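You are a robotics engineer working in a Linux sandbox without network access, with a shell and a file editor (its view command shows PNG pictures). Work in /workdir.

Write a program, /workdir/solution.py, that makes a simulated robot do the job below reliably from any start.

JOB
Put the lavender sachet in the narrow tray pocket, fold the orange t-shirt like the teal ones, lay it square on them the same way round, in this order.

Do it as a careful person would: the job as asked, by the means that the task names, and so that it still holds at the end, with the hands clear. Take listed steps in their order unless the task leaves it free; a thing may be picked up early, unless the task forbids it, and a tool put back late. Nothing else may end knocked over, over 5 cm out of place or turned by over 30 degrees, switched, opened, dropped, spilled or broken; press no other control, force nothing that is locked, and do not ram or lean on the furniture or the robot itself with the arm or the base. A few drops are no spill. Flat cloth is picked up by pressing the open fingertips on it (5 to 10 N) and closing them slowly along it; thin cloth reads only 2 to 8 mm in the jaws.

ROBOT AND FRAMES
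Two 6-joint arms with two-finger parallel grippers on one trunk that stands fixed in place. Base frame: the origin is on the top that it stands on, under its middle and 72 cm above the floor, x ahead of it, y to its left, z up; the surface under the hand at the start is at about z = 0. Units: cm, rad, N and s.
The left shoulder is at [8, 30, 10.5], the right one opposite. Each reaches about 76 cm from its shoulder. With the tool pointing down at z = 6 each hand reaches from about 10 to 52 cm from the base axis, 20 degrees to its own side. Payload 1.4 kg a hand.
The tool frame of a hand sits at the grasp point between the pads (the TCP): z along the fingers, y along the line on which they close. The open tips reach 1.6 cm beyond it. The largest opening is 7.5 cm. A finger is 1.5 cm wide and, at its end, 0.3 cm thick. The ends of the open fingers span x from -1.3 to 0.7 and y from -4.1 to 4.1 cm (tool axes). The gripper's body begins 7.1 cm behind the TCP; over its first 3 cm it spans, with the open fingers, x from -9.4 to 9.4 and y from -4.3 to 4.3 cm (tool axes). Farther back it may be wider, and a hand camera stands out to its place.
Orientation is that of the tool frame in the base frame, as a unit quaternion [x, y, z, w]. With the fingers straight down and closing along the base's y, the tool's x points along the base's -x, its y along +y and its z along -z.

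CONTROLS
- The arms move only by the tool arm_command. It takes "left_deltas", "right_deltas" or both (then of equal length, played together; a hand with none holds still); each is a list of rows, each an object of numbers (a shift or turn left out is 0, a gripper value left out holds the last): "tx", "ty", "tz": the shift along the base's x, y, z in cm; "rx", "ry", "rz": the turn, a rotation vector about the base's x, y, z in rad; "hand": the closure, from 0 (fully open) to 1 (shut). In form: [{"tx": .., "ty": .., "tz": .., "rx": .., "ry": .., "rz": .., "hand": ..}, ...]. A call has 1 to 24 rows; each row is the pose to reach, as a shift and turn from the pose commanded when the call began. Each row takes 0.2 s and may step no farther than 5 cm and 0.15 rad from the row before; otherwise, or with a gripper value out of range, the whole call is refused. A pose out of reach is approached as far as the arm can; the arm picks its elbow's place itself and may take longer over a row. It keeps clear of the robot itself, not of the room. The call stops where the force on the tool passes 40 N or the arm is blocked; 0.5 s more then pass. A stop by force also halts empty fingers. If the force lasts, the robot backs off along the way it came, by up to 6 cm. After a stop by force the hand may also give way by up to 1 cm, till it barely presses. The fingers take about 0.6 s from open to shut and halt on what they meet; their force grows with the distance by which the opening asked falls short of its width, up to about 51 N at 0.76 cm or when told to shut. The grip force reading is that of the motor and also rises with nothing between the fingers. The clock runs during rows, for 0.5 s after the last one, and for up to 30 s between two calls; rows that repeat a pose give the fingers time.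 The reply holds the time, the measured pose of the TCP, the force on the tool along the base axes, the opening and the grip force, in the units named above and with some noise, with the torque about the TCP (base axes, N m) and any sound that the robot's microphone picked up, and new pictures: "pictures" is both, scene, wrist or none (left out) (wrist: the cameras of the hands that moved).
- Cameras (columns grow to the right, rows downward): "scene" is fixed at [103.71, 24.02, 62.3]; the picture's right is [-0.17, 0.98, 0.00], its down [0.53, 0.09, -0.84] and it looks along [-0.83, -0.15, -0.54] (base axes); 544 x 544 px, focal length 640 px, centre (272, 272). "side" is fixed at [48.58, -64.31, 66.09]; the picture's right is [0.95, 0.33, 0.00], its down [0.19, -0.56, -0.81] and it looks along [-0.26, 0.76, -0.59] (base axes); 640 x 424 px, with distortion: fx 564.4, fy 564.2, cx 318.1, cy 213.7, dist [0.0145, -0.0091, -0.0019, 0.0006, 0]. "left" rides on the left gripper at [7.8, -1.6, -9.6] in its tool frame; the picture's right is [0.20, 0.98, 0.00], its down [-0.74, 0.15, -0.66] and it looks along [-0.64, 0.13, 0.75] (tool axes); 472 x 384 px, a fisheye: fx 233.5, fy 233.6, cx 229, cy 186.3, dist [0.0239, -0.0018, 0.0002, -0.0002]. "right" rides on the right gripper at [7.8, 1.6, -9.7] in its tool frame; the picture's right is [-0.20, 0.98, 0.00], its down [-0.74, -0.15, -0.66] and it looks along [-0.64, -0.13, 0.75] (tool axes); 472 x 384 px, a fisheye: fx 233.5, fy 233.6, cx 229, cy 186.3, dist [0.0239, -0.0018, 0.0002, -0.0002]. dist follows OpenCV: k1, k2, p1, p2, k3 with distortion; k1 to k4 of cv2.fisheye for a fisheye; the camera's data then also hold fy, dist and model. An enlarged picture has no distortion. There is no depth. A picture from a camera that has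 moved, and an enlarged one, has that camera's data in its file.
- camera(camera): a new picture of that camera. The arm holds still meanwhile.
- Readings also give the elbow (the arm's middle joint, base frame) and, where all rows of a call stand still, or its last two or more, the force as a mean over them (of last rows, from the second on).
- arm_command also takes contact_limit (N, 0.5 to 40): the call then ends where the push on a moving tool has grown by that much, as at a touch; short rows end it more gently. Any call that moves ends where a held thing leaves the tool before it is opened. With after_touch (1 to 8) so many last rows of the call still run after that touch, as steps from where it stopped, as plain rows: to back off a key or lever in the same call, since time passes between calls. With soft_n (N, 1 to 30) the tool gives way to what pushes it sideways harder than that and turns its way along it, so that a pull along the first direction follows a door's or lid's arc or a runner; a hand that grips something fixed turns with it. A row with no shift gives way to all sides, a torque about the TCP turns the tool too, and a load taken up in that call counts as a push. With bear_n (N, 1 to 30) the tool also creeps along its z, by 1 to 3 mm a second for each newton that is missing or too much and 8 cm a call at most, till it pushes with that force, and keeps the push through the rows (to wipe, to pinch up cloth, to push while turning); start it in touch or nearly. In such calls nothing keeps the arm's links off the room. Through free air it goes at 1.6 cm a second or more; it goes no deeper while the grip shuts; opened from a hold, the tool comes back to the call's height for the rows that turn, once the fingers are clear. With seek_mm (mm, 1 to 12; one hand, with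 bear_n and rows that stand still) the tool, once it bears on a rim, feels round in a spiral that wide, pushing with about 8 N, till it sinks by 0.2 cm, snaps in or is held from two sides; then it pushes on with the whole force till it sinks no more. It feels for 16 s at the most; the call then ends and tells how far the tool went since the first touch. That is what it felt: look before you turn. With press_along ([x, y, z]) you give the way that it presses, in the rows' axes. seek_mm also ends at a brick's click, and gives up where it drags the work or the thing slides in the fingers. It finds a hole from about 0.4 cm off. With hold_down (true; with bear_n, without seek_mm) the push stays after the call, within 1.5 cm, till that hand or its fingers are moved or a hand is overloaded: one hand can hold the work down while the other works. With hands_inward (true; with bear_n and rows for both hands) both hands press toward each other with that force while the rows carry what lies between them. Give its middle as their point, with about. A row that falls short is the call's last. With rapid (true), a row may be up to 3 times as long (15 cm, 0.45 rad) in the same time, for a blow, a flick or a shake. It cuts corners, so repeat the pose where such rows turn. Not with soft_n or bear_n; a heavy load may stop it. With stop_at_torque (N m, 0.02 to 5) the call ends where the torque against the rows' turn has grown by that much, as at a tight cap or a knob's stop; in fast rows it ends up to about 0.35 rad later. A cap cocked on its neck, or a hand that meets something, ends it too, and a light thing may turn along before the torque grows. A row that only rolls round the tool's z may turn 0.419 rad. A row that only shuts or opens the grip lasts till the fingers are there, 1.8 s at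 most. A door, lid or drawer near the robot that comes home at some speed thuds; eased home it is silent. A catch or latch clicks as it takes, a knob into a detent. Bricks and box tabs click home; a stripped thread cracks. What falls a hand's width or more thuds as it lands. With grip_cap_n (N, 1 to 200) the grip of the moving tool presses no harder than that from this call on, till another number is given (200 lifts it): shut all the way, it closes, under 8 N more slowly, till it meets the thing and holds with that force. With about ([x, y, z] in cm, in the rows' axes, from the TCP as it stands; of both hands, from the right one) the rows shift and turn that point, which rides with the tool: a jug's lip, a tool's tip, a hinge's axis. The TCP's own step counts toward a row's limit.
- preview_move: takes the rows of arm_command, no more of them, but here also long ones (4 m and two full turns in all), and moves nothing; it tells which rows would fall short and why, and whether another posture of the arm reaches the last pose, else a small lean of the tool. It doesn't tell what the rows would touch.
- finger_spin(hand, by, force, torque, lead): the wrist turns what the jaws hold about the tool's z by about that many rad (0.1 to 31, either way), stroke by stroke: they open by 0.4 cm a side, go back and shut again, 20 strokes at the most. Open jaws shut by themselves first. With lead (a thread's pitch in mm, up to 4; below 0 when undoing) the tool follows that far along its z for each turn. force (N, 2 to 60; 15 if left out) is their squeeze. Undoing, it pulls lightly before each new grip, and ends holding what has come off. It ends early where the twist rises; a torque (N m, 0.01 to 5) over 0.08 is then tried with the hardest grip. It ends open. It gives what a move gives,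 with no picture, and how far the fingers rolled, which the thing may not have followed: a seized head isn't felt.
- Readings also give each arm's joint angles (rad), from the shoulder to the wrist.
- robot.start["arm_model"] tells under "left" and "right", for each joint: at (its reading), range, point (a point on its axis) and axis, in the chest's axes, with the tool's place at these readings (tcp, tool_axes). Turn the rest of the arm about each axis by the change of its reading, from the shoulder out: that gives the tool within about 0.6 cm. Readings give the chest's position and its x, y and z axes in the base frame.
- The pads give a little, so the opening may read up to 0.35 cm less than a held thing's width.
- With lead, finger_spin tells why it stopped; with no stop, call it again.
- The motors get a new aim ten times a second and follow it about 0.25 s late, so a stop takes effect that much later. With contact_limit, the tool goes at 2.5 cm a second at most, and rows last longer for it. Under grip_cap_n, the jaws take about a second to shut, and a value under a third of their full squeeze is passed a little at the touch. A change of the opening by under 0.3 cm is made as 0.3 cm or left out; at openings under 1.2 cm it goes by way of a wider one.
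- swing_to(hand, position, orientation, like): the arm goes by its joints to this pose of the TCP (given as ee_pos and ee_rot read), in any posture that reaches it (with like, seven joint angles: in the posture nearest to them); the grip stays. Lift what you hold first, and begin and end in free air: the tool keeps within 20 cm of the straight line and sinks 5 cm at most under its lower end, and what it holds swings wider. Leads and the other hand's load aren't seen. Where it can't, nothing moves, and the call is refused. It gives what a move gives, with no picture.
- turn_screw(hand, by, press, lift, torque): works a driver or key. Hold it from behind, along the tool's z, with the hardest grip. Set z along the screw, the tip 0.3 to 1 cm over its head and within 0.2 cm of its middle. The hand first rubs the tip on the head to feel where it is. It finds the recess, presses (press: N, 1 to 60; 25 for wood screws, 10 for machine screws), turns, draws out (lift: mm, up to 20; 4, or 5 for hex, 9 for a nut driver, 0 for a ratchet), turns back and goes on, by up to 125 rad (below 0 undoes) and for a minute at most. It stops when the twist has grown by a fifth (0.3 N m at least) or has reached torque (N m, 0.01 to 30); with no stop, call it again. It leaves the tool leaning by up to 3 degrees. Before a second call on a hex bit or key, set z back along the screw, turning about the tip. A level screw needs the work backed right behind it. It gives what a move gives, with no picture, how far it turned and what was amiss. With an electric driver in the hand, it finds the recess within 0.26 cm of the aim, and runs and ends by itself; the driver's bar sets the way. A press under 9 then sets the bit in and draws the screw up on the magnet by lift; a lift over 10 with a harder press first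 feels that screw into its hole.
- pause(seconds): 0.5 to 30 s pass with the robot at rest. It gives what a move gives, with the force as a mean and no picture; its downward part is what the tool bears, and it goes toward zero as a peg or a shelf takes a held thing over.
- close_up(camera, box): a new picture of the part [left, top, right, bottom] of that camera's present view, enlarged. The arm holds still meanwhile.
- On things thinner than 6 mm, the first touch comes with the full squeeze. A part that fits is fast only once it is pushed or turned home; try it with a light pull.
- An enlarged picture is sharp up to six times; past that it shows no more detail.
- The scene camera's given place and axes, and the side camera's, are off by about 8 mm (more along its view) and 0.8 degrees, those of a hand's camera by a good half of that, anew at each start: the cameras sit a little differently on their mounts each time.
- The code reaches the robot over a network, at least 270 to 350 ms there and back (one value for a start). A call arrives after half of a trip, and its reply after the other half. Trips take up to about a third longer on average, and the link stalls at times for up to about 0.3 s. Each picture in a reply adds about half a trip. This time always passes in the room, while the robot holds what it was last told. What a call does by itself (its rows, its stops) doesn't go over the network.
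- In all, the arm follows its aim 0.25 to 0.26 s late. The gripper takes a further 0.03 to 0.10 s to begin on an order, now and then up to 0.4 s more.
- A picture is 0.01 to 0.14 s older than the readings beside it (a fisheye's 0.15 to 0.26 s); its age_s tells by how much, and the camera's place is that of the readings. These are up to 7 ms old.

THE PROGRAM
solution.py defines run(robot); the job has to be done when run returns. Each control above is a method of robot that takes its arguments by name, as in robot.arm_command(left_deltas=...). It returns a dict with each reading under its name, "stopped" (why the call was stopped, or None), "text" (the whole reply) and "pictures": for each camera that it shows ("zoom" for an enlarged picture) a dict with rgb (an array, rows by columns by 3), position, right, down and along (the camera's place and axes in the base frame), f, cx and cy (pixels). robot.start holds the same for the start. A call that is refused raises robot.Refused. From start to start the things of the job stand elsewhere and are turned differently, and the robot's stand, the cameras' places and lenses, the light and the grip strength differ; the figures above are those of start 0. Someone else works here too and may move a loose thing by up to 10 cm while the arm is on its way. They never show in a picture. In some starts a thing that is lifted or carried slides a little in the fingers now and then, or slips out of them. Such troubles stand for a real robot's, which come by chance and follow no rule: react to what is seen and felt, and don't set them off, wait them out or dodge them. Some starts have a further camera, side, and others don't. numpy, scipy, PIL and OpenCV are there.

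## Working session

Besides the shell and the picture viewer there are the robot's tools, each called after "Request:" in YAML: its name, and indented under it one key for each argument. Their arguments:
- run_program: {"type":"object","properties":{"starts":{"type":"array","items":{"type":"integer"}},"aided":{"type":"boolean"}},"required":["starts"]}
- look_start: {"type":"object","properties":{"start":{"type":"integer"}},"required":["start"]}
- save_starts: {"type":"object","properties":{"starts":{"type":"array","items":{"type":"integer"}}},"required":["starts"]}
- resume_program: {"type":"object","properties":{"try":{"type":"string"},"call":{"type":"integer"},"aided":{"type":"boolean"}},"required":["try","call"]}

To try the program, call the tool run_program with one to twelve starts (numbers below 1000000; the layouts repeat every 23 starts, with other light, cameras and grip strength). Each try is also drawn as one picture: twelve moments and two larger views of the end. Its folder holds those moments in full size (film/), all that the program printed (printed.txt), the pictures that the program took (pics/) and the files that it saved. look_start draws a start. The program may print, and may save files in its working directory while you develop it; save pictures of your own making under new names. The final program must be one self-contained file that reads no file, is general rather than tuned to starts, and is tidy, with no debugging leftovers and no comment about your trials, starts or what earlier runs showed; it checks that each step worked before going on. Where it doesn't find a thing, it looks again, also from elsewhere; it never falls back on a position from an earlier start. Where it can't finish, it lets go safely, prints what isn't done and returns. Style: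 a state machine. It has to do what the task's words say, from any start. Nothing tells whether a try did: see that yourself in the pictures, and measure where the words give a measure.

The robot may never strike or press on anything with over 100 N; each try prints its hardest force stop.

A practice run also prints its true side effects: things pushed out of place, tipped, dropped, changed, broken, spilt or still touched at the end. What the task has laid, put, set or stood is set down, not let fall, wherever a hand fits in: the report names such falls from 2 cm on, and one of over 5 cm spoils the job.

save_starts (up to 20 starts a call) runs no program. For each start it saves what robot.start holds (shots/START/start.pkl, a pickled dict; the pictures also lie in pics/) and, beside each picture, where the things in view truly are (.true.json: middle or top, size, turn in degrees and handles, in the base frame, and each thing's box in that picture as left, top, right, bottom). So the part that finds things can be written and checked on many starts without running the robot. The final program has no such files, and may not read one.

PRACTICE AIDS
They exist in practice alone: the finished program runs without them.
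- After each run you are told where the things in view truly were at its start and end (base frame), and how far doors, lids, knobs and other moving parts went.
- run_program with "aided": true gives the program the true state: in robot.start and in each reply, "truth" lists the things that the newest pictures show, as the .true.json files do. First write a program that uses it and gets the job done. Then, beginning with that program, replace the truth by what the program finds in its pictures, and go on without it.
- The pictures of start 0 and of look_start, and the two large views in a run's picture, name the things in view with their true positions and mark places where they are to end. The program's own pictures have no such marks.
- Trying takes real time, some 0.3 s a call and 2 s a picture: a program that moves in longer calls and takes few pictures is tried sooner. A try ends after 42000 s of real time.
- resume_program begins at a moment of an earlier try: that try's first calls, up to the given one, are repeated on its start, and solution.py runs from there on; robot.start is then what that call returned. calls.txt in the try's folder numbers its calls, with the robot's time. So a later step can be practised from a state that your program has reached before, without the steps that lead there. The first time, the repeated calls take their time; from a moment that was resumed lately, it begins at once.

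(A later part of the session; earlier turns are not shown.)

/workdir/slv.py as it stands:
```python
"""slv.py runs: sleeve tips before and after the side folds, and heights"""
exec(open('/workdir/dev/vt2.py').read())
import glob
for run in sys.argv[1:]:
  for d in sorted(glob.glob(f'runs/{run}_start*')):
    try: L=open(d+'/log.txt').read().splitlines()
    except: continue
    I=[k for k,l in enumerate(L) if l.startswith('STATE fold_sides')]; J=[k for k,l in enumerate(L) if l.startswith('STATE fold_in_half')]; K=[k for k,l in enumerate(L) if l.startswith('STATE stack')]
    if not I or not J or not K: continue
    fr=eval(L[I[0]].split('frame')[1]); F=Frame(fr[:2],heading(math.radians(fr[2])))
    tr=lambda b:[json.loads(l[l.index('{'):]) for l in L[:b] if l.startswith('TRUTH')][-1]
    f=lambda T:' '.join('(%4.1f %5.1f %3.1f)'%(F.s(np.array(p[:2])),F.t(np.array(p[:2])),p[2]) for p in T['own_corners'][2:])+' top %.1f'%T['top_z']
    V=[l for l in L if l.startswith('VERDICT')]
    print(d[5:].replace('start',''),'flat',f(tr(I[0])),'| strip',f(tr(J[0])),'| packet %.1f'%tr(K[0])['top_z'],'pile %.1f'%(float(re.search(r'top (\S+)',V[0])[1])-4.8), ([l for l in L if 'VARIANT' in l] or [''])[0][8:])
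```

```bash
cd /workdir && sed -n 315,490p src/d_job.py
```

```text
        seen = self.eyes.scene(3.8).pile()
        self.set_pile(Frame(seen.point(-1.5), seen.along) if seen else self.search('teal pile', View.pile, 3.8))
        for _ in range(2):
            self.arms.move({'left': To(at(self.pile.point(-5), 9), tool(angle(self.pile.along)), WIDE_OPEN)}, look=True)
            close, tips = self.eyes.hand('left', 3.8).pile(), self.arms.pose('left')[0][:2]
            if close is None:
                raise Trouble("the teal pile doesn't show from close by")
            before, under_tips = self.pile, Frame(tips, self.pile.along)
            self.set_pile(Frame(under_tips.point(0.6 - close.s(tips), -0.3 - close.t(tips)), before.along))
            if norm(before.origin - self.pile.origin) < 2.5:
                break
        if seen:
            self.eyes.calibrate(seen.point(-1.5), self.pile.origin, 3.8)

    def set_pile(self, pile):
        """Takes the frame at the pile's far edge; the tray and its pocket lie around it."""
        self.pile = pile
        middle, self.tray = (Frame(pile.point(ahead - PILE[0] / 2), pile.along) for ahead in (0.0, 3.2))
        self.pocket = Frame(pile.point(4.95), pile.along)
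        self.arms.space.blocks, self.arms.space.wall = [(self.tray, TRAY), (middle, PILE)], self.tray.origin[1] + 26

    def find_pocket(self):
        """Looks down into the pocket, with the hand turned as it will be with the sachet."""
        place = self.pocket.origin
        self.arms.move({'left': To(at(place, 9), tool(self.sachet_yaw(place, self.pocket.across)), WIDE_OPEN)},
                       {'left': To(at(place, 6), rows=2)}, look=True)
        self.pocket = self.eyes.hand('left', TRAY[2]).pocket(self.pocket) or self.pocket

    def find_sachet(self):
        self.park()
        return self.eyes.scene(1.3).sachet() or self.search('sachet', View.sachet, 1.3)

    @staticmethod
    def sachet_yaw(xy, along):
        """The yaw at which the left hand closes across a sachet lying at xy."""
        return angle(along * np.sign(along @ heading(azimuth('left', xy) - 0.3)))

    def line_up(self, sachet):
        """Brings the left hand over the sachet, turned to close across it, and follows it if it lies elsewhere by now."""
        for _ in range(4):
            aimed, hover = sachet, 5.4 + self.arms.space.height(sachet.origin)
            self.arms.move({'left': To(at(aimed.origin, hover + 3), tool(self.sachet_yaw(aimed.origin, aimed.along)), WIDE_OPEN)},
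                           {'left': To(at(aimed.origin, hover), rows=2)}, look=True)
            sachet = self.eyes.hand('left', 1.4).sachet()
            if sachet is None:
                break
            if norm(sachet.origin - aimed.origin) < 1.4 and abs(sachet.along @ aimed.across) < 0.3:
                return sachet
        raise Trouble('the sachet is no longer where it was seen')

    def stow_sachet(self):
        arms, seen = self.arms, self.find_sachet()
        sachet = self.line_up(seen)
        if self.in_pocket(sachet):
            return self.sachet_stowed()
        if norm(sachet.origin - seen.origin) < 2.5:
            self.eyes.calibrate(seen.origin, sachet.origin, 1.3, weight=0.5)
        arms.move({'left': To(at(sachet.origin, arms.aim['left'][0][2] - 1), rows=2)}, {'left': To(at(sachet.origin, 0.7), rows=5)})
        arms.move({'left': To(jaws=0)}, grip_cap_n=12)
        width = arms.width('left')
        if not 1.7 < width < 4.7:
            arms.move({'left': To(jaws=WIDE_OPEN, rows=3)}, {'left': To(at(sachet.origin, 9))})
            raise Trouble('the fingers missed the sachet')
        gripped_at, final_yaw = np.clip(arms.pose('left')[0][2], 0.7, 1.5), self.sachet_yaw(self.pocket.origin, self.pocket.across)
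        place, gate, high = self.pocket.origin, self.pocket.point(1.5, -11), gripped_at + 3.7
        arms.move({'left': To(at(sachet.origin, high), rows=2)}, {'left': To(at(gate, high), tool((angle(-arms.aim['left'][1][:, 0]) + final_yaw) / 2))},
                  {'left': To(at(place, high), tool(final_yaw))}, stride=3.0)
        # A hand that stops too high has met a wall of the pocket.
        for shift in (0.0, 0.7, -0.7, 1.4, -1.4, 0.0):
            place = self.pocket.point(shift)
            arms.move({'left': To(at(arms.aim['left'][0], high), rows=2)}, {'left': To(at(place, high), rows=2)},
                      {'left': To(at(place, 1.3), rows=5)}, {'left': To()})
            if arms.pose('left')[0][2] < max(gripped_at + POCKET_FLOOR, 1.7) + 0.55:
                break
        arms.move({'left': To(jaws=min(width + 1.3, 4.9), rows=3)}, {'left': To(at(place, 6.5), rows=4)}, {'left': To(jaws=WIDE_OPEN, rows=2)},
                  grip_cap_n=200, look=True)
        return self.check_sachet

    def in_pocket(self, sachet):
        return sachet is not None and self.pocket.covers(sachet.origin, (4.0, 16)) and abs(sachet.along @ self.pocket.along) < 0.45

    def check_sachet(self):
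        return self.sachet_stowed() if self.in_pocket(self.eyes.hand('left', 1.7).sachet()) else self.stow_sachet

    def sachet_stowed(self):
        self.done('sachet')
        self.park()
        self.find_table()
        return self.take_first_sleeve

    # ---- spreading the shirt

    def find_table(self):
        self.table_edge = self.eyes.scene(0.0).table_edge(self.lane) + 0.4
        x, beside_tray = GRID[..., 0], -self.tray.t(GRID)
        self.table = (9 < x) & (x < self.table_edge - 1.2) & (13 < beside_tray) & (beside_tray < 80)

    def take_first_sleeve(self):
        """Lifts the sleeve that sticks out of the heap toward the tray, which draws the other one out."""
        outline, outward = self.overview(), heading(1.9)
        corner = outline.corner(outward, outline.middle(), 25)
        if corner is None:
            raise Trouble('no sleeve shows')
        inward = unit(self.overview(4.0).middle() - corner) - outward
        self.pinch({'left': Grip(corner, heading(2.05), inward, corner=True, bite=3.5, doubt=6.0, turned=[-1])})
        y = np.clip(corner[1] + 21, self.lane + 14, self.lane + 22)
        self.carry(self.shifted(['left'], lambda hand: np.zeros(2), 5.4, rows=2), {'left': To([32, y - 5, 16.5], tool(-0.6))},
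                   {'left': To([33, y, 28.5], tool(-0.5))})
        return self.spread_by_sleeves

    def spread_by_sleeves(self):
        """Hangs the shirt between its sleeves and lays it down, the hem toward the robot."""
        around = self.arms.aim['left'][0][:2] - [3, 24]
        corner = self.scene_outline(0.3).corner(heading(-1.9), around, 11)
        if corner is None:
            raise Trouble("the second sleeve doesn't show")
        self.pinch({'right': Grip(corner, heading(-2.2), heading(0.8), corner=True, bite=3.4, turned=[1])})
        far = min(55, self.table_edge - 3.5)
        self.carry(self.shifted(['right'], lambda hand: np.zeros(2), 5.4, rows=2),
                   self.abreast(28, 34, 30.5), self.abreast(24, 41, 38.5, rows=4))
        self.carry(self.abreast(30, 41, 27.5), self.abreast(far - 12, 41, 12.5), self.abreast(far, 41, 2.0))
        self.let_go({hand: np.zeros(2) for hand in HANDS})
        return self.spread_by_hem

    @staticmethod
    def near_corners(outline):
        """The two corners of the shirt that are nearest the robot, and the frame between them."""
        frame = Frame(outline.middle(), AHEAD)
        for _ in range(2):
            corners = {hand: outline.corner(unit(SIDE[hand] * frame.across - 1.2 * frame.along), frame.origin, 40) for hand in HANDS}
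            if any(corner is None for corner in corners.values()) or norm(corners['left'] - corners['right']) < 9:
                raise Trouble("the hem's corners don't show")
            frame = Frame((corners['left'] + corners['right']) / 2, left_of(corners['right'] - corners['left']))
        return corners, frame

    @staticmethod
    def far_end(outline, frame):
        if not outline.cloth.any():
            raise Trouble("the collar doesn't show")
        return Frame(frame.point(frame.s(GRID[largest(outline.cloth)]).max() - 1), frame.along)

    def shows_collar(self, outline, frame):
        return outline.seen[self.far_end(outline, frame).covers(GRID, (3.5, 15))].all()

    def view_of_collar(self, far_end):
        hand = 'left' if self.lane > 0 else 'right'
        self.arms.move({OTHER[hand]: self.parked(OTHER[hand]), hand: To(at(far_end.origin, 6), tool(angle(far_end.along)), WIDE_OPEN)}, look=True)
        return self.hand_view(hand, far_end.origin, 0.3)

    def collar_points(self, outline, frame):
        """The two points of the collar, which reach farthest along the frame. A hand looks if they may be out of sight."""
        if not self.shows_collar(outline, frame):
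            outline.add(self.view_of_collar(self.far_end(outline, frame)), self.table)
        points = {hand: outline.corner(frame.along, self.far_end(outline, frame).point(0, SIDE[hand] * COLLAR), 4.5) for hand in HANDS}
        if any(point is None for point in points.values()):
            raise Trouble("the collar doesn't show")
        return points

    def measure(self, outline):
        """Sets the spread shirt's frame, from the middle of its hem toward its collar, and tells whether it lies flat."""
        _, hem = self.near_corners(outline)
        sides = [[outline.edge(hem.point(s, SIDE[hand] * 15), SIDE[hand] * hem.across, 6) for hand in HANDS] for s in range(6, 21, 3)]
        sides = np.array([pair for pair in sides if all(edge is not None for edge in pair)])
        if len(sides) < 2:
            raise Trouble("the shirt's sides don't show")
        waist, width = sides.mean((0, 1)), np.median(norm(sides[:, 0] - sides[:, 1]))
        collar = self.collar_points(outline, Frame(waist, hem.along))
        neck, spread = (collar['left'] + collar['right']) / 2, collar['left'] - collar['right']
        axis = Frame(waist, neck - waist)
        middle = axis.point(axis.s(hem.origin))
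        edge = outline.edge(middle, -axis.along, half=6)
        self.shirt = Frame(middle if edge is None else edge, axis.along)
        return width > 27.5 and self.shirt.s(neck) > 39.0 and abs(spread @ axis.along) < 2.6

    def spread_by_hem(self):
        """Hangs the shirt by the corners of its hem and draws it over the table's edge onto the table, the collar last."""
```

```bash
cd /workdir && ls runs | tail -15 && python slv.py 033 && python slv.py 032 | tail -14 && python slv.py 031 | tail -14
```

```text
032_start364
032_start366
032_start367
033_start368
033_start371
033_start372
033_start373
033_start374
033_start376
033_start378
033_start379
033_start380
033_start382
033_start385
033_start388
033_368 flat (31.1  12.7 0.1) (30.3 -17.2 0.8) top 3.7 | strip (30.1   3.7 4.1) (31.4  -6.2 4.0) top 5.2 | packet 5.6 pile 5.4 tip 14.5 lift 5.0
033_371 flat (30.2  16.4 0.1) (30.0 -16.8 0.1) top 3.0 | strip (31.6   8.0 1.8) (33.2  -5.3 2.4) top 4.2 | packet 5.3 pile 5.8 tip 16.3 lift 5.5
033_372 flat (29.6  14.9 0.1) (30.6 -16.7 0.1) top 3.3 | strip (33.4   9.3 1.1) (34.0  -7.3 0.6) top 5.3 | packet 5.2 pile 4.2 tip 15.4 lift 8.5
033_373 flat (30.5  12.7 0.1) (31.0 -17.3 0.1) top 2.9 | strip (30.0   5.0 2.8) (30.5  -4.1 4.4) top 6.0 | packet 4.9 pile 4.1 tip 14.5 lift 5.0
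033_374 flat (31.9  11.4 0.1) (31.6 -15.6 0.1) top 2.7 | strip (32.1   9.6 0.1) (33.3  -9.4 0.4) top 4.5 | packet 5.0 pile 5.3 tip 16.3 lift 5.5
033_376 flat (31.1  15.6 0.1) (31.8 -16.4 0.1) top 2.3 | strip (35.8   4.6 2.1) (32.4  -9.4 0.2) top 4.5 | packet 5.3 pile 4.7 tip 15.4 lift 8.5
033_379 flat (30.6  15.4 0.1) (30.6 -17.0 0.1) top 3.0 | strip (29.5   8.0 3.5) (33.1 -10.1 1.2) top 4.4 | packet 5.5 pile 5.6 tip 16.3 lift 5.5
033_380 flat (30.4  15.7 0.1) (29.9 -19.3 0.1) top 3.2 | strip (31.0   6.9 3.8) (33.9  -9.5 0.4) top 4.8 | packet 6.6 pile 4.8 tip 15.4 lift 8.5
033_382 flat (32.0  15.9 0.1) (32.5 -15.6 0.1) top 3.9 | strip (33.6   6.9 1.3) (32.5  -5.0 3.1) top 5.0 | packet 4.7 pile 4.9 tip 14.5 lift 5.0
033_385 flat (31.3  14.9 0.1) (31.6 -17.5 0.1) top 3.1 | strip (32.9   9.3 0.6) (31.5  -8.3 1.7) top 4.0 | packet 5.1 pile 4.8 tip 16.3 lift 5.5
033_388 flat (29.7  17.6 0.9) (30.1 -15.2 0.1) top 3.1 | strip (31.7   9.5 1.2) (32.8  -8.5 2.7) top 5.7 | packet 5.5 pile 5.4 tip 15.4 lift 8.5
032_345 flat (31.0  13.8 0.1) (30.9 -16.5 0.1) top 3.2 | strip (27.6   4.3 1.5) (28.2  -5.3 2.8) top 4.5 | packet 4.7 pile 4.8 
032_346 flat (31.6  12.4 0.1) (31.2 -18.1 0.1) top 2.9 | strip (30.7   4.8 3.4) (30.6  -2.8 1.0) top 5.2 | packet 4.8 pile 4.7 
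032_347 flat (31.3  16.5 0.1) (31.3 -15.6 0.4) top 3.0 | strip (29.1   4.2 1.8) (28.1  -4.2 2.5) top 4.1 | packet 3.6 pile 4.6 
032_352 flat (30.1  14.4 0.1) (31.2 -16.8 0.1) top 3.7 | strip (28.6   2.8 1.5) (31.4  -3.1 0.9) top 4.4 | packet 4.1 pile 4.8 
032_354 flat (31.4  16.6 0.1) (31.2 -16.1 0.1) top 2.8 | strip (30.1   3.2 2.4) (29.8  -4.7 2.4) top 4.1 | packet 4.5 pile 5.6 
032_358 flat (32.0  14.2 0.5) (30.7 -15.5 0.5) top 3.1 | strip (30.3   5.0 2.7) (30.3  -5.0 1.4) top 4.4 | packet 3.8 pile 5.3 
032_360 flat (31.1  18.4 0.9) (30.2 -14.5 0.8) top 3.2 | strip (28.7  -1.3 1.3) (27.9  -5.5 2.2) top 4.2 | packet 4.3 pile 4.8 
032_361 flat (31.2  17.6 0.1) (31.0 -17.4 0.1) top 3.7 | strip (28.4  -3.1 1.3) (27.8  -2.8 3.6) top 5.2 | packet 3.2 pile 4.6 
032_364 flat (29.4  14.7 0.1) (30.6 -18.2 0.1) top 3.6 | strip (27.7   2.5 2.3) (29.2  -5.9 1.9) top 4.1 | packet 3.7 pile 3.7 
032_366 flat (31.3  17.9 0.8) (31.0 -15.6 0.1) top 2.9 | strip (31.3   2.7 2.1) (30.2  -4.9 1.9) top 3.2 | packet 3.8 pile 5.1 
031_322 flat (32.5  12.9 0.2) (30.1 -15.8 1.0) top 3.2 | strip (31.2   4.6 1.8) (27.7  -2.7 1.4) top 4.5 | packet 4.1 pile 4.7 out 0.55 arc 19.0
031_325 flat (28.4  14.9 0.1) (29.9 -16.9 0.8) top 3.6 | strip (28.1   5.6 2.2) (28.6  -3.7 1.9) top 3.9 | packet 17.7 pile 4.3 out 0.55 arc 15.0
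031_326 flat (30.2  14.4 0.1) (32.3 -15.6 0.1) top 2.7 | strip (28.1   3.0 2.8) (30.2  -4.7 2.2) top 4.4 | packet 5.5 pile 4.7 out 0.15 arc 19.0
031_327 flat (29.6  15.8 0.1) (31.6 -14.9 0.1) top 2.6 | strip (29.8   4.9 3.5) (31.4  -4.2 2.2) top 5.4 | packet 4.7 pile 5.1 out 0.15 arc 15.0
031_328 flat (30.2  14.2 0.9) (29.0 -17.9 0.1) top 3.7 | strip (27.7   2.0 1.4) (30.6  -4.7 2.4) top 3.9 | packet 5.3 pile 4.4 out 0.55 arc 19.0
031_330 flat (30.1  18.4 0.9) (29.7 -16.1 0.1) top 3.2 | strip (27.8   1.3 3.4) (29.6  -4.7 1.5) top 4.8 | packet 4.4 pile 4.6 out 0.55 arc 15.0
031_332 flat (31.5  14.1 0.7) (31.0 -16.0 1.5) top 3.5 | strip (30.4   3.3 1.2) (29.8  -4.5 1.8) top 3.9 | packet 5.3 pile 4.5 out 0.15 arc 19.0
031_333 flat (29.9  15.8 0.8) (31.6 -16.5 0.1) top 2.6 | strip (29.1   5.9 3.1) (31.1  -5.6 2.7) top 5.4 | packet 4.7 pile 4.8 out 0.15 arc 15.0
031_334 flat (32.7  16.2 0.1) (30.1 -16.7 1.6) top 3.1 | strip (30.1   3.2 1.9) (27.8  -2.3 2.1) top 3.9 | packet 3.9 pile 4.2 out 0.55 arc 19.0
031_336 flat (31.9  14.8 0.1) (31.5 -14.7 0.1) top 3.2 | strip (31.7   5.0 3.2) (29.8  -5.1 1.1) top 4.4 | packet 5.0 pile 5.0 out 0.55 arc 15.0
031_339 flat (31.1  12.6 0.1) (29.1 -18.4 0.1) top 2.9 | strip (30.6   6.0 3.3) (27.0  -3.1 3.7) top 4.6 | packet 4.6 pile 4.1 out 0.15 arc 19.0
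031_342 flat (29.9  17.2 0.6) (29.6 -15.8 0.4) top 2.5 | strip (29.7   4.1 2.9) (26.4  -4.6 2.9) top 5.3 | packet 3.8 pile 5.1 out 0.15 arc 15.0
```

```bash
cd /workdir && C=250 python fin.py 033 368 371 372 373 374 376 379 380 382 385 388; cat fin.py; python pk2.py 033 368 371 372 373 374 376 379 380 382 385 388
```

```text
"""fin.py run starts: end zoom + top view from the left wrist"""
exec(open('/workdir/dev/vt2.py').read())
run=sys.argv[1]; ims=[]; C=int(os.environ.get('C',310))
for n in map(int,sys.argv[2:]):
    d=f'runs/{run}_start{n}'; L=open(d+'/log.txt').read().splitlines(); E=json.loads([l for l in L if l.startswith('END')][-1][4:]); S=shots(d)
    z=[x for x in S if x[1]=='end']; c=np.zeros((C,2*C,3),np.uint8)
    if z:
        im=cv2.imread(z[-1][4]); s=C/max(im.shape[:2]); im=cv2.resize(im,None,fx=s,fy=s,interpolation=cv2.INTER_AREA)[:C,:C]; c[:im.shape[0],:im.shape[1]]=im
        t=max((t for t in E if 'teal' in t['name']),key=lambda t:t['centre'][2]); P=Frame(t['centre'][:2],heading(math.radians(t['yaw']-90)))
        f=[x for x in S if x[2]=='left' and not x[3]][-1][4]
        c[:,C:]=draw(handview(n,f,6.0),P.origin,16,size=C,text=str(n),polys=[(rect(P,(22.9,18.9)),(255,255,255))])
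    ims.append(c)
grid(ims,int(os.environ.get('K',3)))
368 table neck -4.1 far 16.3 hem 2.8 n2f 20.4 w 19.6/14.6 top5.6 yaw -1 ax -8 | seen -6.0 18.1 pile -0.6 hands 4.5>-2.0(cmd-2.3) t1.2 yaw0>-2 FOLD[] | end neck-10.0 far  9.0 n2f 19.0 ctr -0.6 t  3.4  0.4 w 20.5/13.5 yaw -4 ax -9 top10.2
371 table neck -2.5 far 17.9 hem 1.3 n2f 20.4 w 19.0/16.4 top5.3 yaw -2 ax -0 | seen -2.9 20.1 pile -0.1 hands 5.3>-2.6(cmd-3.2) t-0.6 yaw-0>-3 FOLD[] | end neck-10.1 far 11.7 n2f 21.8 ctr  0.7 t  0.7  1.5 w 16.7/14.5 yaw 16 ax  2 top10.6
372 table neck  0.2 far 17.1 hem 1.6 n2f 16.9 w 20.6/18.5 top5.2 yaw  3 ax  4 | seen -7.0 18.1 pile -0.4 hands 4.5>-1.3(cmd-1.7) t-0.6 yaw1>-3 FOLD[] | end neck-10.2 far 10.7 n2f 20.9 ctr  0.2 t -1.9 -0.0 w 20.6/11.7 yaw  3 ax  5 top9.0
373 table neck -2.9 far 18.0 hem 1.5 n2f 20.9 w 19.8/15.1 top4.9 yaw  1 ax  2 | seen -4.6 19.8 pile -0.1 hands 4.6>-2.9(cmd-3.3) t0.4 yaw-0>-3 FOLD[] | end neck-10.5 far 10.4 n2f 21.0 ctr -0.2 t -1.7 -0.2 w 20.0/16.5 yaw  3 ax  4 top8.9
374 table neck -0.1 far 17.4 hem 2.8 n2f 17.4 w 20.5/13.1 top5.0 yaw  6 ax -1 | seen -4.9 20.1 pile -0.5 hands 4.7>-3.2(cmd-3.7) t-1.9 yaw-2>-5 FOLD[] | end neck-11.1 far  8.9 n2f 20.0 ctr -1.2 t  1.9 -0.1 w 20.7/14.9 yaw  4 ax -6 top10.1
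376 table neck -4.1 far 16.3 hem 3.1 n2f 20.4 w 18.9/ 7.3 top5.0 yaw  4 ax  7 | seen -4.9 19.2 pile  0.1 hands 5.7>-1.0(cmd-1.6) t-0.3 yaw-2>-3 FOLD[] | end neck-10.0 far  9.4 n2f 19.4 ctr -0.4 t -3.6 -0.7 w 18.7/15.0 yaw  2 ax  8 top9.5
379 table neck -2.5 far 16.1 hem 2.5 n2f 18.6 w 24.2/14.0 top5.5 yaw  8 ax  6 | seen -2.4 19.8 pile -0.1 hands 5.9>-2.2(cmd-2.7) t-0.2 yaw-2>-2 FOLD[] | end neck-11.0 far  8.0 n2f 19.0 ctr -1.6 t -2.6  1.1 w 23.0/11.9 yaw  8 ax 11 top10.4
380 table neck -4.1 far 17.2 hem 3.1 n2f 21.4 w 20.6/15.4 top6.6 yaw  3 ax  5 | seen -3.7 19.3 pile -0.2 hands 4.5>-2.8(cmd-3.1) t-0.2 yaw-0>-4 FOLD[] | end neck-10.2 far  8.8 n2f 19.0 ctr -0.8 t -2.4  0.1 w 22.8/10.9 yaw -0 ax  7 top9.6
382 table neck -0.9 far 18.4 hem 1.5 n2f 19.3 w 18.8/16.0 top4.7 yaw  3 ax -1 | seen -4.0 18.8 pile -0.0 hands 4.8>-2.2(cmd-2.9) t0.1 yaw1>-4 FOLD[] | end neck -8.4 far 10.6 n2f 19.0 ctr  1.0 t -0.8  1.1 w 18.8/10.7 yaw  5 ax  6 top9.7
385 table neck -2.7 far 16.9 hem 0.7 n2f 19.6 w 16.5/17.5 top5.1 yaw  3 ax  5 | seen -4.2 18.0 pile -0.6 hands 4.8>-2.4(cmd-2.9) t-1.4 yaw-0>-6 FOLD[] | end neck-10.4 far  9.7 n2f 20.2 ctr -0.4 t  0.5  2.0 w 16.4/ 9.5 yaw  3 ax  4 top9.6
388 table neck -2.0 far 16.9 hem 2.1 n2f 18.9 w 18.2/12.3 top5.5 yaw  2 ax -5 | seen -4.4 19.2 pile -0.0 hands 4.7>-2.6(cmd-2.9) t0.3 yaw1>-4 FOLD[] | end neck-10.8 far  9.2 n2f 20.0 ctr -0.9 t -1.4 -0.5 w 17.8/15.1 yaw -4 ax  2 top10.2
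```

View /tmp/a.png

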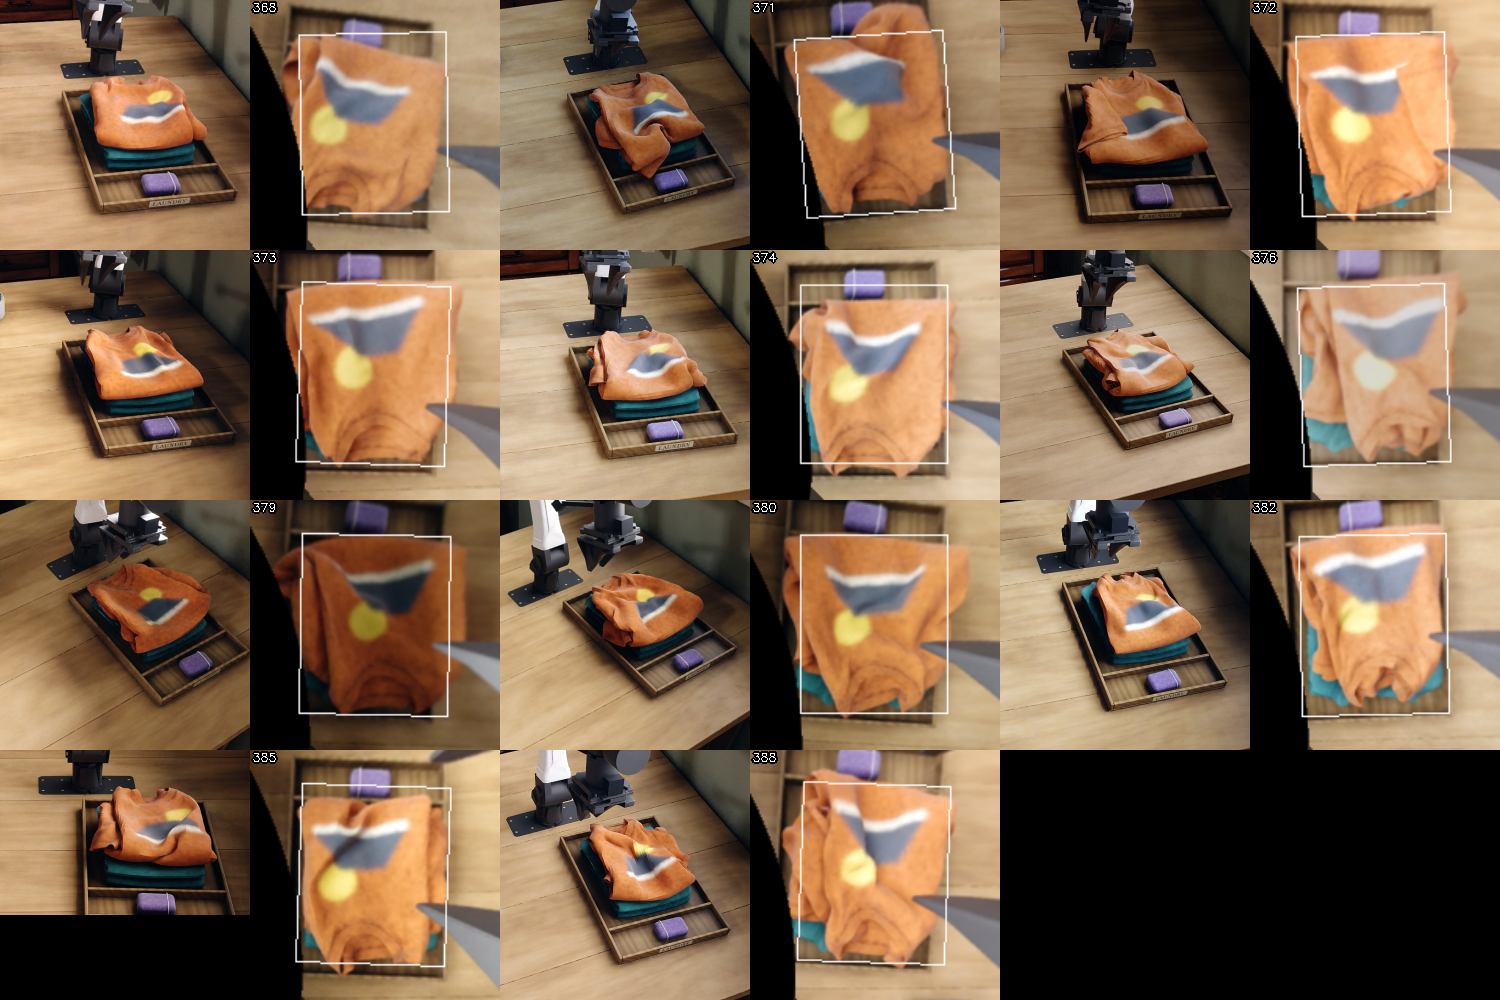

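```bash
cd /workdir && C=250 python fin.py 031 322 325 326 327 328 330 332 333 334 336 339 342; python pk2.py 031 322 325 326 327 328 330 332 333 334 336 339 342; cat pk2.py
```

```text
322 table neck -5.0 far 15.1 hem-0.9 n2f 20.1 w 19.0/12.8 top4.1 yaw  2 ax  4 | seen -4.9 16.4 pile -0.8 hands 3.3>-2.6(cmd-2.9) t-0.0 yaw1>-3 FOLD[] | end neck-10.3 far  8.8 n2f 19.1 ctr -0.8 t -1.0  1.1 w 20.1/12.9 yaw  2 ax  6 top9.5
326 table neck -4.9 far 15.7 hem-1.3 n2f 20.6 w 16.3/13.7 top5.5 yaw -0 ax  5 | seen -5.8 16.0 pile -0.1 hands 3.0>-1.7(cmd-2.1) t-0.3 yaw1>-4 FOLD[] | end neck -8.2 far 11.0 n2f 19.2 ctr  1.3 t -0.6  0.3 w 16.3/14.5 yaw -1 ax  3 top9.5
327 table neck -5.6 far 15.2 hem-0.8 n2f 20.8 w 17.3/15.7 top4.7 yaw -2 ax  1 | seen -5.2 16.3 pile -0.3 hands 3.1>-2.0(cmd-2.4) t0.9 yaw-1>-3 FOLD[] | end neck-10.5 far  9.8 n2f 20.4 ctr -0.4 t  0.3  0.5 w 17.3/16.5 yaw  0 ax  0 top9.9
328 table neck -4.6 far 15.4 hem-0.6 n2f 20.0 w 17.3/13.9 top5.3 yaw -8 ax -1 | seen -5.5 17.7 pile -0.6 hands 3.0>-3.0(cmd-3.6) t0.2 yaw-1>-2 FOLD[] | end neck-10.7 far  9.6 n2f 20.3 ctr -0.6 t -0.5 -0.4 w 15.9/15.4 yaw -6 ax  0 top9.2
330 table neck -4.7 far 16.1 hem-1.5 n2f 20.8 w 18.0/16.1 top4.4 yaw -1 ax  0 | seen -4.1 17.6 pile -0.2 hands 4.1>-2.1(cmd-2.5) t-0.2 yaw-3>-4 FOLD[] | end neck-10.0 far  9.4 n2f 19.4 ctr -0.4 t -0.1  0.8 w 18.1/17.8 yaw  1 ax  3 top9.4
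332 table neck -4.6 far 15.4 hem-1.8 n2f 20.0 w 17.6/15.6 top5.3 yaw -1 ax  4 | seen -4.6 17.2 pile  0.0 hands 3.6>-1.5(cmd-2.3) t-0.9 yaw-2>1 FOLD[] | end neck-10.4 far  9.6 n2f 20.0 ctr -0.5 t -2.2 -0.4 w 17.4/16.4 yaw  1 ax  5 top9.3
333 table neck -5.2 far 15.8 hem-0.3 n2f 21.0 w 19.4/15.1 top4.7 yaw  1 ax  2 | seen -5.4 16.8 pile -0.1 hands 3.0>-2.2(cmd-2.7) t0.9 yaw-0>-1 FOLD[] | end neck-10.1 far 10.0 n2f 20.1 ctr -0.2 t -0.8  2.1 w 19.3/16.2 yaw  7 ax  8 top9.6
334 table neck -4.4 far 16.0 hem-1.0 n2f 20.4 w 19.6/15.6 top3.9 yaw -3 ax -0 | seen -4.2 17.1 pile -0.1 hands 4.1>-1.8(cmd-2.3) t0.2 yaw-1>-4 FOLD[] | end neck -9.3 far 10.2 n2f 19.5 ctr  0.3 t -0.9  0.1 w 18.7/15.2 yaw -2 ax  3 top9.0
336 table neck -4.1 far 15.5 hem-1.8 n2f 19.6 w 18.2/17.7 top5.0 yaw  1 ax  3 | seen -4.3 17.8 pile  0.3 hands 3.8>-1.6(cmd-2.1) t-0.4 yaw2>-3 FOLD[] | end neck -9.3 far  9.9 n2f 19.2 ctr  0.2 t -0.1  0.2 w 17.0/12.7 yaw -0 ax  1 top9.8
339 table neck -4.4 far 15.3 hem-2.1 n2f 19.8 w 18.0/16.4 top4.6 yaw -0 ax  3 | seen -5.1 16.8 pile -0.2 hands 3.2>-2.3(cmd-2.7) t-0.5 yaw1>-4 FOLD[] | end neck -9.4 far  9.7 n2f 19.0 ctr  0.1 t -1.5 -0.5 w 18.8/15.7 yaw -1 ax  3 top8.9
342 table neck -5.6 far 14.8 hem-1.8 n2f 20.3 w 20.3/12.6 top4.3 yaw -2 ax -2 | seen -5.1 17.6 pile -0.2 hands 4.3>-1.4(cmd-1.9) t1.8 yaw2>-4 FOLD[] | end neck -9.6 far  8.7 n2f 18.3 ctr -0.5 t  0.8  1.7 w 18.9/14.6 yaw -9 ax  3 top9.9
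"""pk2.py run starts: compact transfer analysis"""
exec(open('/workdir/dev/vt2.py').read())
R=lambda v:np.round(np.array(v,float),1).tolist()
def geo(f,s):
    q=np.array(s['corners']+s['own_corners'][:2]+[s['neck']]); c=np.c_[f.s(q[:,:2]),f.t(q[:,:2]),q[:,2]]; b=c[:4]; o=np.argsort(b[:,0]); nr,fr=b[o[:2]],b[o[2:]]; nr,fr=nr[np.argsort(-nr[:,1])],fr[np.argsort(-fr[:,1])]
    return dict(far=fr[:,0].mean(),neck=c[6,0],nt=c[6,1],ft=fr[:,1].mean(),yaw=math.degrees(math.atan2(fr[1,0]-fr[0,0],fr[0,1]-fr[1,1])),ax=math.degrees(angle(fr.mean(0)-c[6])),w=fr[0,1]-fr[1,1],wn=nr[0,1]-nr[1,1],hem=c[4:6,0].mean(),top=s['top_z'],nr=nr,fr=fr)
if __name__=='__main__':
  run=sys.argv[1]
  for n in map(int,sys.argv[2:]):
    d=f'runs/{run}_start{n}'; L=open(d+'/log.txt').read().splitlines(); E=json.loads([l for l in L if l.startswith('END')][-1][4:])
    i=[k for k,l in enumerate(L) if l.startswith('STATE stack')]
    if not i: continue
    i=i[-1]; fr=eval(L[i].split('frame')[1]); S=Frame(fr[:2],heading(math.radians(fr[2])))
    t=max((t for t in E if 'teal' in t['name']),key=lambda t:t['centre'][2]); P=Frame(t['centre'][:2],heading(math.radians(t['yaw']-90)))
    st=stages(d); a=geo(S,[x for x in st if x[0]=='check_fold'][-1][1]); e=[x for x in st if x[0]=='end']
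    if not e: continue
    b=geo(P,e[0][1]); ex=eval([l for l in L[i:] if 'extents' in l][0].split('extents')[1])
    W=[l for l in L[i:] if l.startswith('[') and 'l cmd' in l and 'r cmd' in l and re.search(r'w[01]\.\d+ r',l)][:5]
    H=lambda l,f,k='at':np.array([[f.s(np.array(eval(p))[:2]),f.t(np.array(eval(p))[:2]),eval(p)[2]] for p in re.findall(k+r'(\[.*?\])',l)])
    h0,h1,c1=H(W[0],S),H(W[-1],P),H(W[-1],P,'cmd'); hy=lambda h:math.degrees(math.atan2(h[1,0]-h[0,0],h[0,1]-h[1,1]))
    F=[eval(l.split('FOLD')[1].split('expected')[0]) for l in L[i:] if 'FOLD' in l]
    pe=re.search(r's (\S+)',[l for l in L if 'PILE err' in l][-1])[1]
    print(f"{n:3d} table neck{a['neck']:5.1f} far{a['far']:5.1f} hem{a['hem']:4.1f} n2f{a['far']-a['neck']:5.1f} w{a['w']:5.1f}/{a['wn']:4.1f} top{a['top']} yaw{a['yaw']:3.0f} ax{a['ax']:3.0f} | seen{ex[0]:5.1f}{ex[1]:5.1f} pile{pe:>5} hands {h0[:,0].mean():.1f}>{h1[:,0].mean():.1f}(cmd{c1[:,0].mean():.1f}) t{h1[:,1].mean():.1f} yaw{hy(h0):.0f}>{hy(h1):.0f} FOLD{[f and round(f[1]) for f in F]} | end neck{b['neck']:5.1f} far{b['far']:5.1f} n2f{b['far']-b['neck']:5.1f} ctr{(b['far']+b['neck']-.2)/2:5.1f} t{b['nt']:5.1f}{b['ft']:5.1f} w{b['w']:5.1f}/{b['wn']:4.1f} yaw{b['yaw']:3.0f} ax{b['ax']:3.0f} top{b['top']}")
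```

View /tmp/a.png

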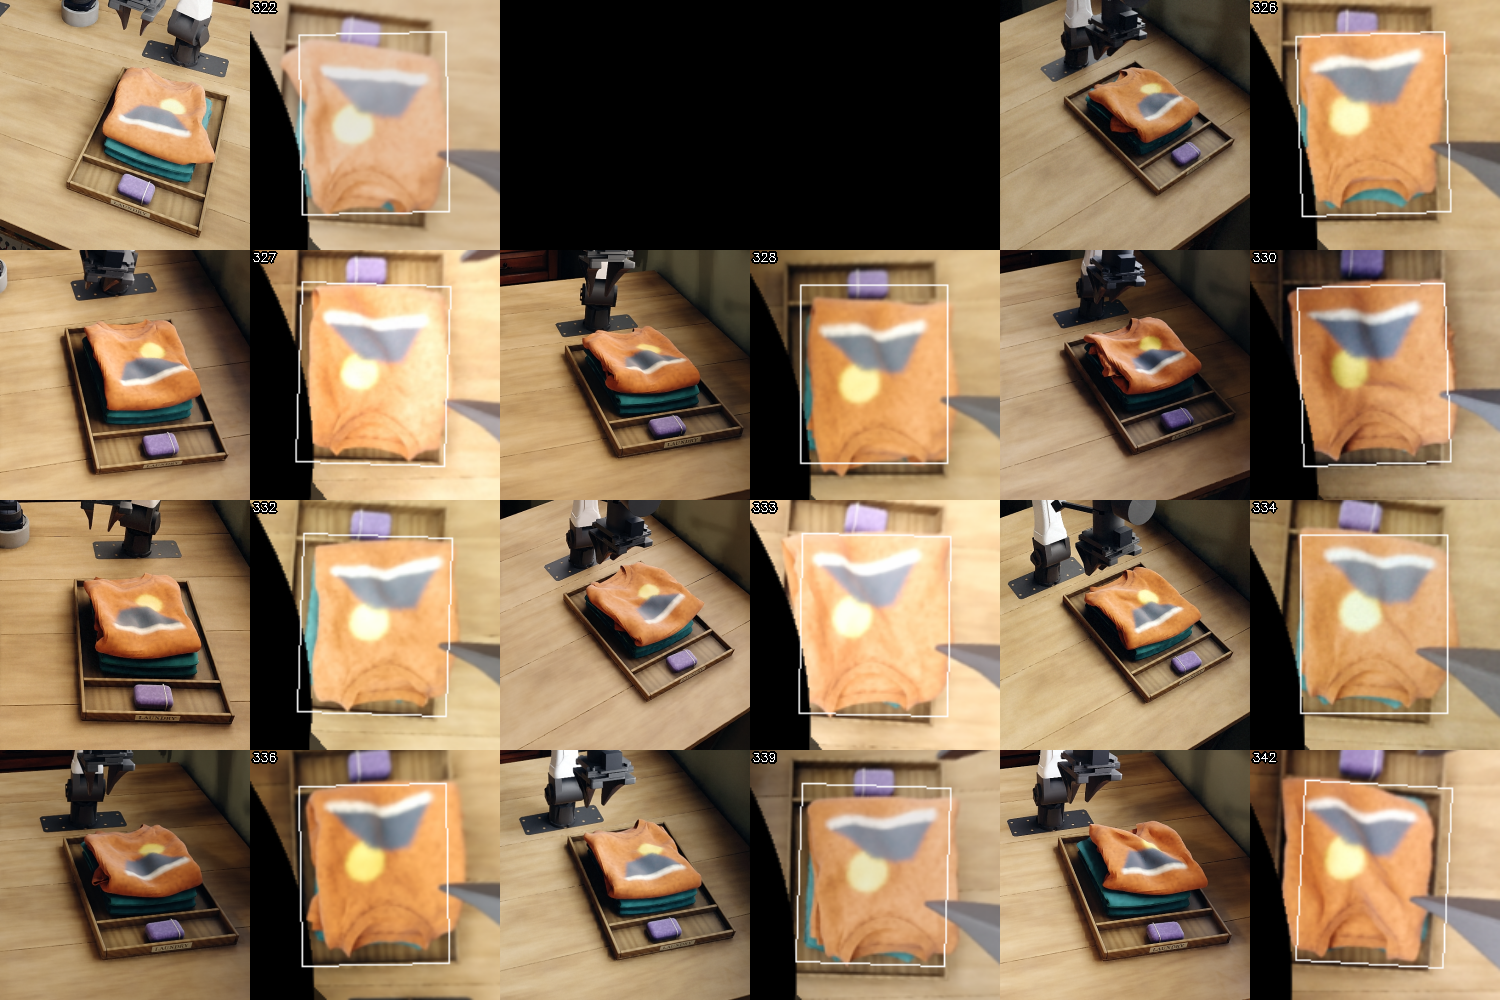

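```bash
cd /workdir && python pk2.py 032 345 346 347 352 354 358 360 361 364 366; C=250 python fin.py 032 345 346 347 352 354 358 360 361 364 366; diff src_031/d_job.py src/d_job.py | head -150
```

```text
345 table neck -6.9 far 15.0 hem 2.6 n2f 21.8 w 20.8/13.2 top4.7 yaw -1 ax -2 | seen -6.6 17.6 pile -0.5 hands 3.5>-2.1(cmd-2.4) t0.3 yaw-1>-6 FOLD[] | end neck -8.3 far 10.2 n2f 18.5 ctr  0.9 t  1.4  1.8 w 19.8/15.2 yaw  5 ax  1 top9.6
346 table neck -6.2 far 16.5 hem 0.9 n2f 22.6 w 16.2/12.0 top4.8 yaw -3 ax  0 | seen -6.6 17.0 pile -0.6 hands 3.8>-1.7(cmd-2.2) t0.8 yaw-3>-2 FOLD[] | end neck-10.4 far 10.7 n2f 21.1 ctr  0.1 t  0.5  0.9 w 16.4/15.2 yaw -3 ax  1 top9.5
347 table neck -6.7 far 16.6 hem 2.0 n2f 23.3 w 19.7/15.1 top3.6 yaw  1 ax  1 | seen -6.9 17.0 pile -0.1 hands 3.7>-1.5(cmd-1.8) t-1.8 yaw2>-1 FOLD[] | end neck-11.0 far 10.3 n2f 21.3 ctr -0.5 t -0.3 -0.0 w 19.6/16.2 yaw  3 ax  1 top9.4
352 table neck -7.2 far 15.8 hem 1.2 n2f 23.0 w 17.6/15.8 top4.1 yaw -0 ax  2 | seen -6.0 16.6 pile -0.5 hands 3.5>-1.4(cmd-1.9) t0.2 yaw-1>-4 FOLD[] | end neck -7.0 far 11.0 n2f 18.0 ctr  1.9 t -1.0 -0.4 w 17.7/16.2 yaw  2 ax  2 top9.6
354 table neck -7.9 far 15.9 hem 1.3 n2f 23.8 w 16.6/11.5 top4.5 yaw -0 ax -3 | seen -8.3 16.8 pile  0.1 hands 3.6>-0.4(cmd-0.8) t-0.2 yaw2>-1 FOLD[] | end neck -5.0 far 12.0 n2f 17.0 ctr  3.4 t  0.6  0.1 w 16.4/15.4 yaw -2 ax -2 top10.4
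358 table neck -7.0 far 16.3 hem 0.5 n2f 23.3 w 17.4/14.1 top3.8 yaw -3 ax -1 | seen -6.2 17.2 pile -0.6 hands 3.7>-2.1(cmd-2.5) t0.4 yaw-2>-7 FOLD[] | end neck -9.1 far 10.4 n2f 19.5 ctr  0.6 t -0.1 -0.2 w 15.9/16.3 yaw -3 ax -0 top10.1
360 table neck -5.7 far 16.4 hem 0.9 n2f 22.1 w 18.9/16.1 top4.3 yaw  0 ax  1 | seen -5.8 17.0 pile  0.7 hands 3.6>-0.9(cmd-1.4) t-1.2 yaw0>-7 FOLD[] | end neck -8.7 far 10.7 n2f 19.4 ctr  0.9 t -1.1 -1.1 w 18.8/17.5 yaw -2 ax  0 top9.6
361 table neck -5.7 far 16.9 hem 0.9 n2f 22.6 w 18.6/14.9 top3.2 yaw -0 ax  1 | seen -6.3 17.3 pile -0.3 hands 3.4>-1.9(cmd-2.3) t-1.3 yaw-2>-3 FOLD[] | end neck -7.4 far 10.7 n2f 18.1 ctr  1.6 t -1.8 -0.6 w 18.6/16.4 yaw  4 ax  4 top9.4
364 table neck -5.8 far 16.4 hem 0.4 n2f 22.2 w 18.6/17.3 top3.7 yaw -5 ax -0 | seen -5.6 17.0 pile -0.2 hands 3.6>-1.6(cmd-2.1) t0.1 yaw-3>-3 FOLD[] | end neck -8.2 far 10.7 n2f 19.0 ctr  1.2 t -0.3 -0.6 w 18.5/17.5 yaw -3 ax -1 top8.5
366 table neck -6.4 far 16.4 hem 2.7 n2f 22.9 w 19.7/14.9 top3.8 yaw -4 ax -2 | seen -4.7 18.1 pile  0.1 hands 4.1>-2.2(cmd-2.5) t-0.3 yaw0>-2 FOLD[] | end neck -8.2 far 10.8 n2f 19.0 ctr  1.2 t  0.1  0.3 w 18.5/16.7 yaw 11 ax  1 top9.9
12c12
< PEAKED = ((0.07, 0.3), (0.27, 0.63), (0.5, 0.97), (0.6, 1.0), (0.75, 0.7), (0.9, 0.32), (1.0, 0.0))
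---
> HIGH = ((0.07, 0.38), (0.25, 0.73), (0.45, 1.0), (0.65, 1.0), (0.8, 0.9), (0.92, 0.45), (1.0, 0.0))
143c143
<         The hands' cameras correct the grips, and a hand that closes on nothing looks and tries again.
---
>         The hands' cameras correct the grips, and a hand that closes on nothing looks and tries again, with a deeper bite.
165a166,167
>             for grip in empty.values():
>                 grip.bite, grip.opening = grip.bite + 1.0, min(grip.opening + 1.0, WIDE_OPEN)
194,195d195
<         if min(map(arms.width, grips)) < ALL_LAYERS:
<             raise Trouble('the fingers missed some layers of the folded shirt')
197a198,204
>     def withdraw(self, grips, frame):
>         """Opens hands that have gathered the sides of a stack, and draws them out past its edges, which spreads them again."""
>         def step(share, up, rows):
>             return self.shifted(grips, lambda hand: SIDE[hand] * share * (grips[hand].bite + 0.5) * frame.across, up, 3.0, rows)
> 
>         self.arms.move(step(0.25, 0.6, 4), step(1.0, 2.2, 4), step(1.15, 8, 2))
> 
225c232
< Part = namedtuple('Part', 'stations held unfolded widest crease ahead bite z')
---
> Part = namedtuple('Part', 'stations held unfolded widest crease follows ahead bite')
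232c239
<     PARTS = (Part((4, 7), 7, 15.0, 12.0, 8.2, -0.7, 2.5, 2.3), Part((27, 30, 33), 30, 18.7, 12.0, 8.15, 1.1, 2.8, 2.3))
---
>     PARTS = (Part((4, 7), 6.5, 15.0, 12.0, 8.2, 0.55, -0.7, 2.5), Part((27, 30, 33), 30, 18.7, 12.0, 8.15, 0.0, 1.1, 2.8))
265c272
<         """Sets down what the hands hold and takes them out of the way; one of these steps failing doesn't stop the others."""
---
>         """Sets down what the hands hold and takes them out of the way; a step that fails is tried again."""
267,270c274,279
<             try:
<                 step()
<             except Trouble as trouble:
<                 print(f'letting go: {trouble}')
---
>             for _ in range(3):
>                 try:
>                     step()
>                     break
>                 except Trouble as trouble:
>                     print(f'letting go: {trouble}')
274c283
<         raised = [hand for hand in HANDS if arms.jaws[hand] == 0 and arms.aim[hand][0][2] > 3.5]
---
>         raised = [hand for hand in HANDS if arms.jaws[hand] == 0 and arms.width(hand) >= THINNEST_HOLD and arms.aim[hand][0][2] > 3.5]
282c291,292
<         shut = [hand for hand in HANDS if self.arms.jaws[hand] < 2.5]
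---
>         arms = self.arms
>         shut = {hand: p for hand, (p, _) in arms.aim.items() if arms.jaws[hand] < 2.5}
284c294
<             self.arms.move({hand: To(jaws=self.arms.width(hand) + 2.8, rows=3) for hand in shut}, grip_cap_n=200)
---
>             arms.move({hand: To(at(p, max(p[2] + 0.3, 1.0)), None, arms.width(hand) + 2.8, 3) for hand, p in shut.items()}, grip_cap_n=200)
553c563,564
<         grip = Grip(shirt.point(part.held) + reach * outward, outward, -outward, bite=part.bite, opening=part.bite + 0.8)
---
>         seen = shirt.point(part.held) + reach * outward
>         grip = Grip(seen, outward, -outward, bite=part.bite, opening=part.bite + 0.8)
556c567
<         crease = part.crease - 0.4 * np.clip(part.unfolded - 1.2 - reach, 0, 2.5)
---
>         crease = part.crease + part.follows * (grip.point - seen) @ outward - 0.4 * np.clip(part.unfolded - 1.2 - reach, 0, 2.5)
559c570
<         self.swing_over({hand: (at(landing, part.z), lean(self.arms.aim[hand][1], outward, 0.45))}, ROUND, height)
---
>         self.swing_over({hand: (at(landing, 2.3), lean(self.arms.aim[hand][1], outward, 0.45))}, ROUND, height)
562c573
<     OVERHANG, HELD, RELEASE, LEAN, PATH, ARC, PITCH, OUT = 7.8, 2.8, 2.0, 0.1, PEAKED, 19.0, 0.6, 0.55
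---
>     OVERHANG, HELD, RELEASE, LEAN, ARC, PITCH, OUT = 3.2, 4.4, 2.0, 0.1, 15.5, 0.6, 0.15
586c597
<         `collar` tells how far along the shirt's frame the collar would lie by the hands' places. Returns the frame at the hem.
---
>         `collar` tells how far along the shirt's frame the hands found the collar. Returns the frame at the hem.
602c613
<             {hand: Grip(shoulders[hand], shirt.along, back - 0.55 * outward[hand], offset=deeper * back, opening=4.6, doubt=2.5,
---
>             {hand: Grip(shoulders[hand], shirt.along, back - 0.55 * outward[hand], offset=deeper * back, bite=4.0, opening=5.2, doubt=2.5,
606,608c617,619
<         below_neck = {hand: shirt.s(neck) - shirt.s(shoulders[hand]) + shirt.s(grip.point) - shirt.s(grip.inside(grip.bite))
<                       for hand, grip in grips.items()}
<         shirt = self.shirt = self.draw_out(np.mean([shirt.s(grips[hand].middle()) + below_neck[hand] for hand in HANDS]))
---
>         found = {hand: shirt.s(neck + grip.point - shoulders[hand]) for hand, grip in grips.items()}
>         below_neck = {hand: found[hand] - shirt.s(grip.middle()) for hand, grip in grips.items()}
>         shirt = self.shirt = self.draw_out(np.mean(list(found.values())))
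621c632
<         self.swing_over({hand: (landings[hand], R[hand]) for hand in HANDS}, self.PATH, self.ARC, stride=3.5)
---
>         self.swing_over({hand: (landings[hand], R[hand]) for hand in HANDS}, HIGH, self.ARC, stride=3.5)
652c663
<         self.shirt = Frame(shirt.point(np.clip(0, far - 21, far - 16), np.clip(0, (right + left) / 2 - 1.5, (right + left) / 2 + 1.5)), shirt.along)
---
>         self.shirt = Frame(shirt.point(np.clip(0, far - 21.5, far - 16.5), np.clip(0, (right + left) / 2 - 1.5, (right + left) / 2 + 1.5)), shirt.along)
673a685,688
>         if min(map(arms.width, HANDS)) < ALL_LAYERS:
>             arms.move(self.shifted(HANDS, lambda hand: np.zeros(2), 1.2))
>             self.withdraw(grips, shirt)
>             raise Trouble('the fingers missed some layers of the folded shirt')
691,695c706
< 
<         def withdrawn(share, up, rows):
<             return self.shifted(HANDS, lambda hand: SIDE[hand] * share * (grips[hand].bite + 0.5) * end.across, up, 3.0, rows)
< 
<         arms.move(withdrawn(0.25, 0.6, 4), withdrawn(1.0, 2.2, 4), withdrawn(1.15, 8, 2))
---
>         self.withdraw(grips, end)
699c710
<         """Compares the shirt's edges with the pile's."""
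---
>         """Compares the shirt's size and place with the pile's."""
705,706c716,717
<             off = np.subtract(self.extents(middle, GRID[cloth]), np.outer(PILE[:2], [-0.5, 0.5]).ravel())
<             if abs(off).max() < 3.0:
---
>             bounds = np.reshape(self.extents(middle, GRID[cloth]), (2, 2))
>             if abs(np.ptp(bounds, axis=1) - PILE[:2]).max() < 3.0 and abs(bounds.mean(1)).max() < 3.0:
```

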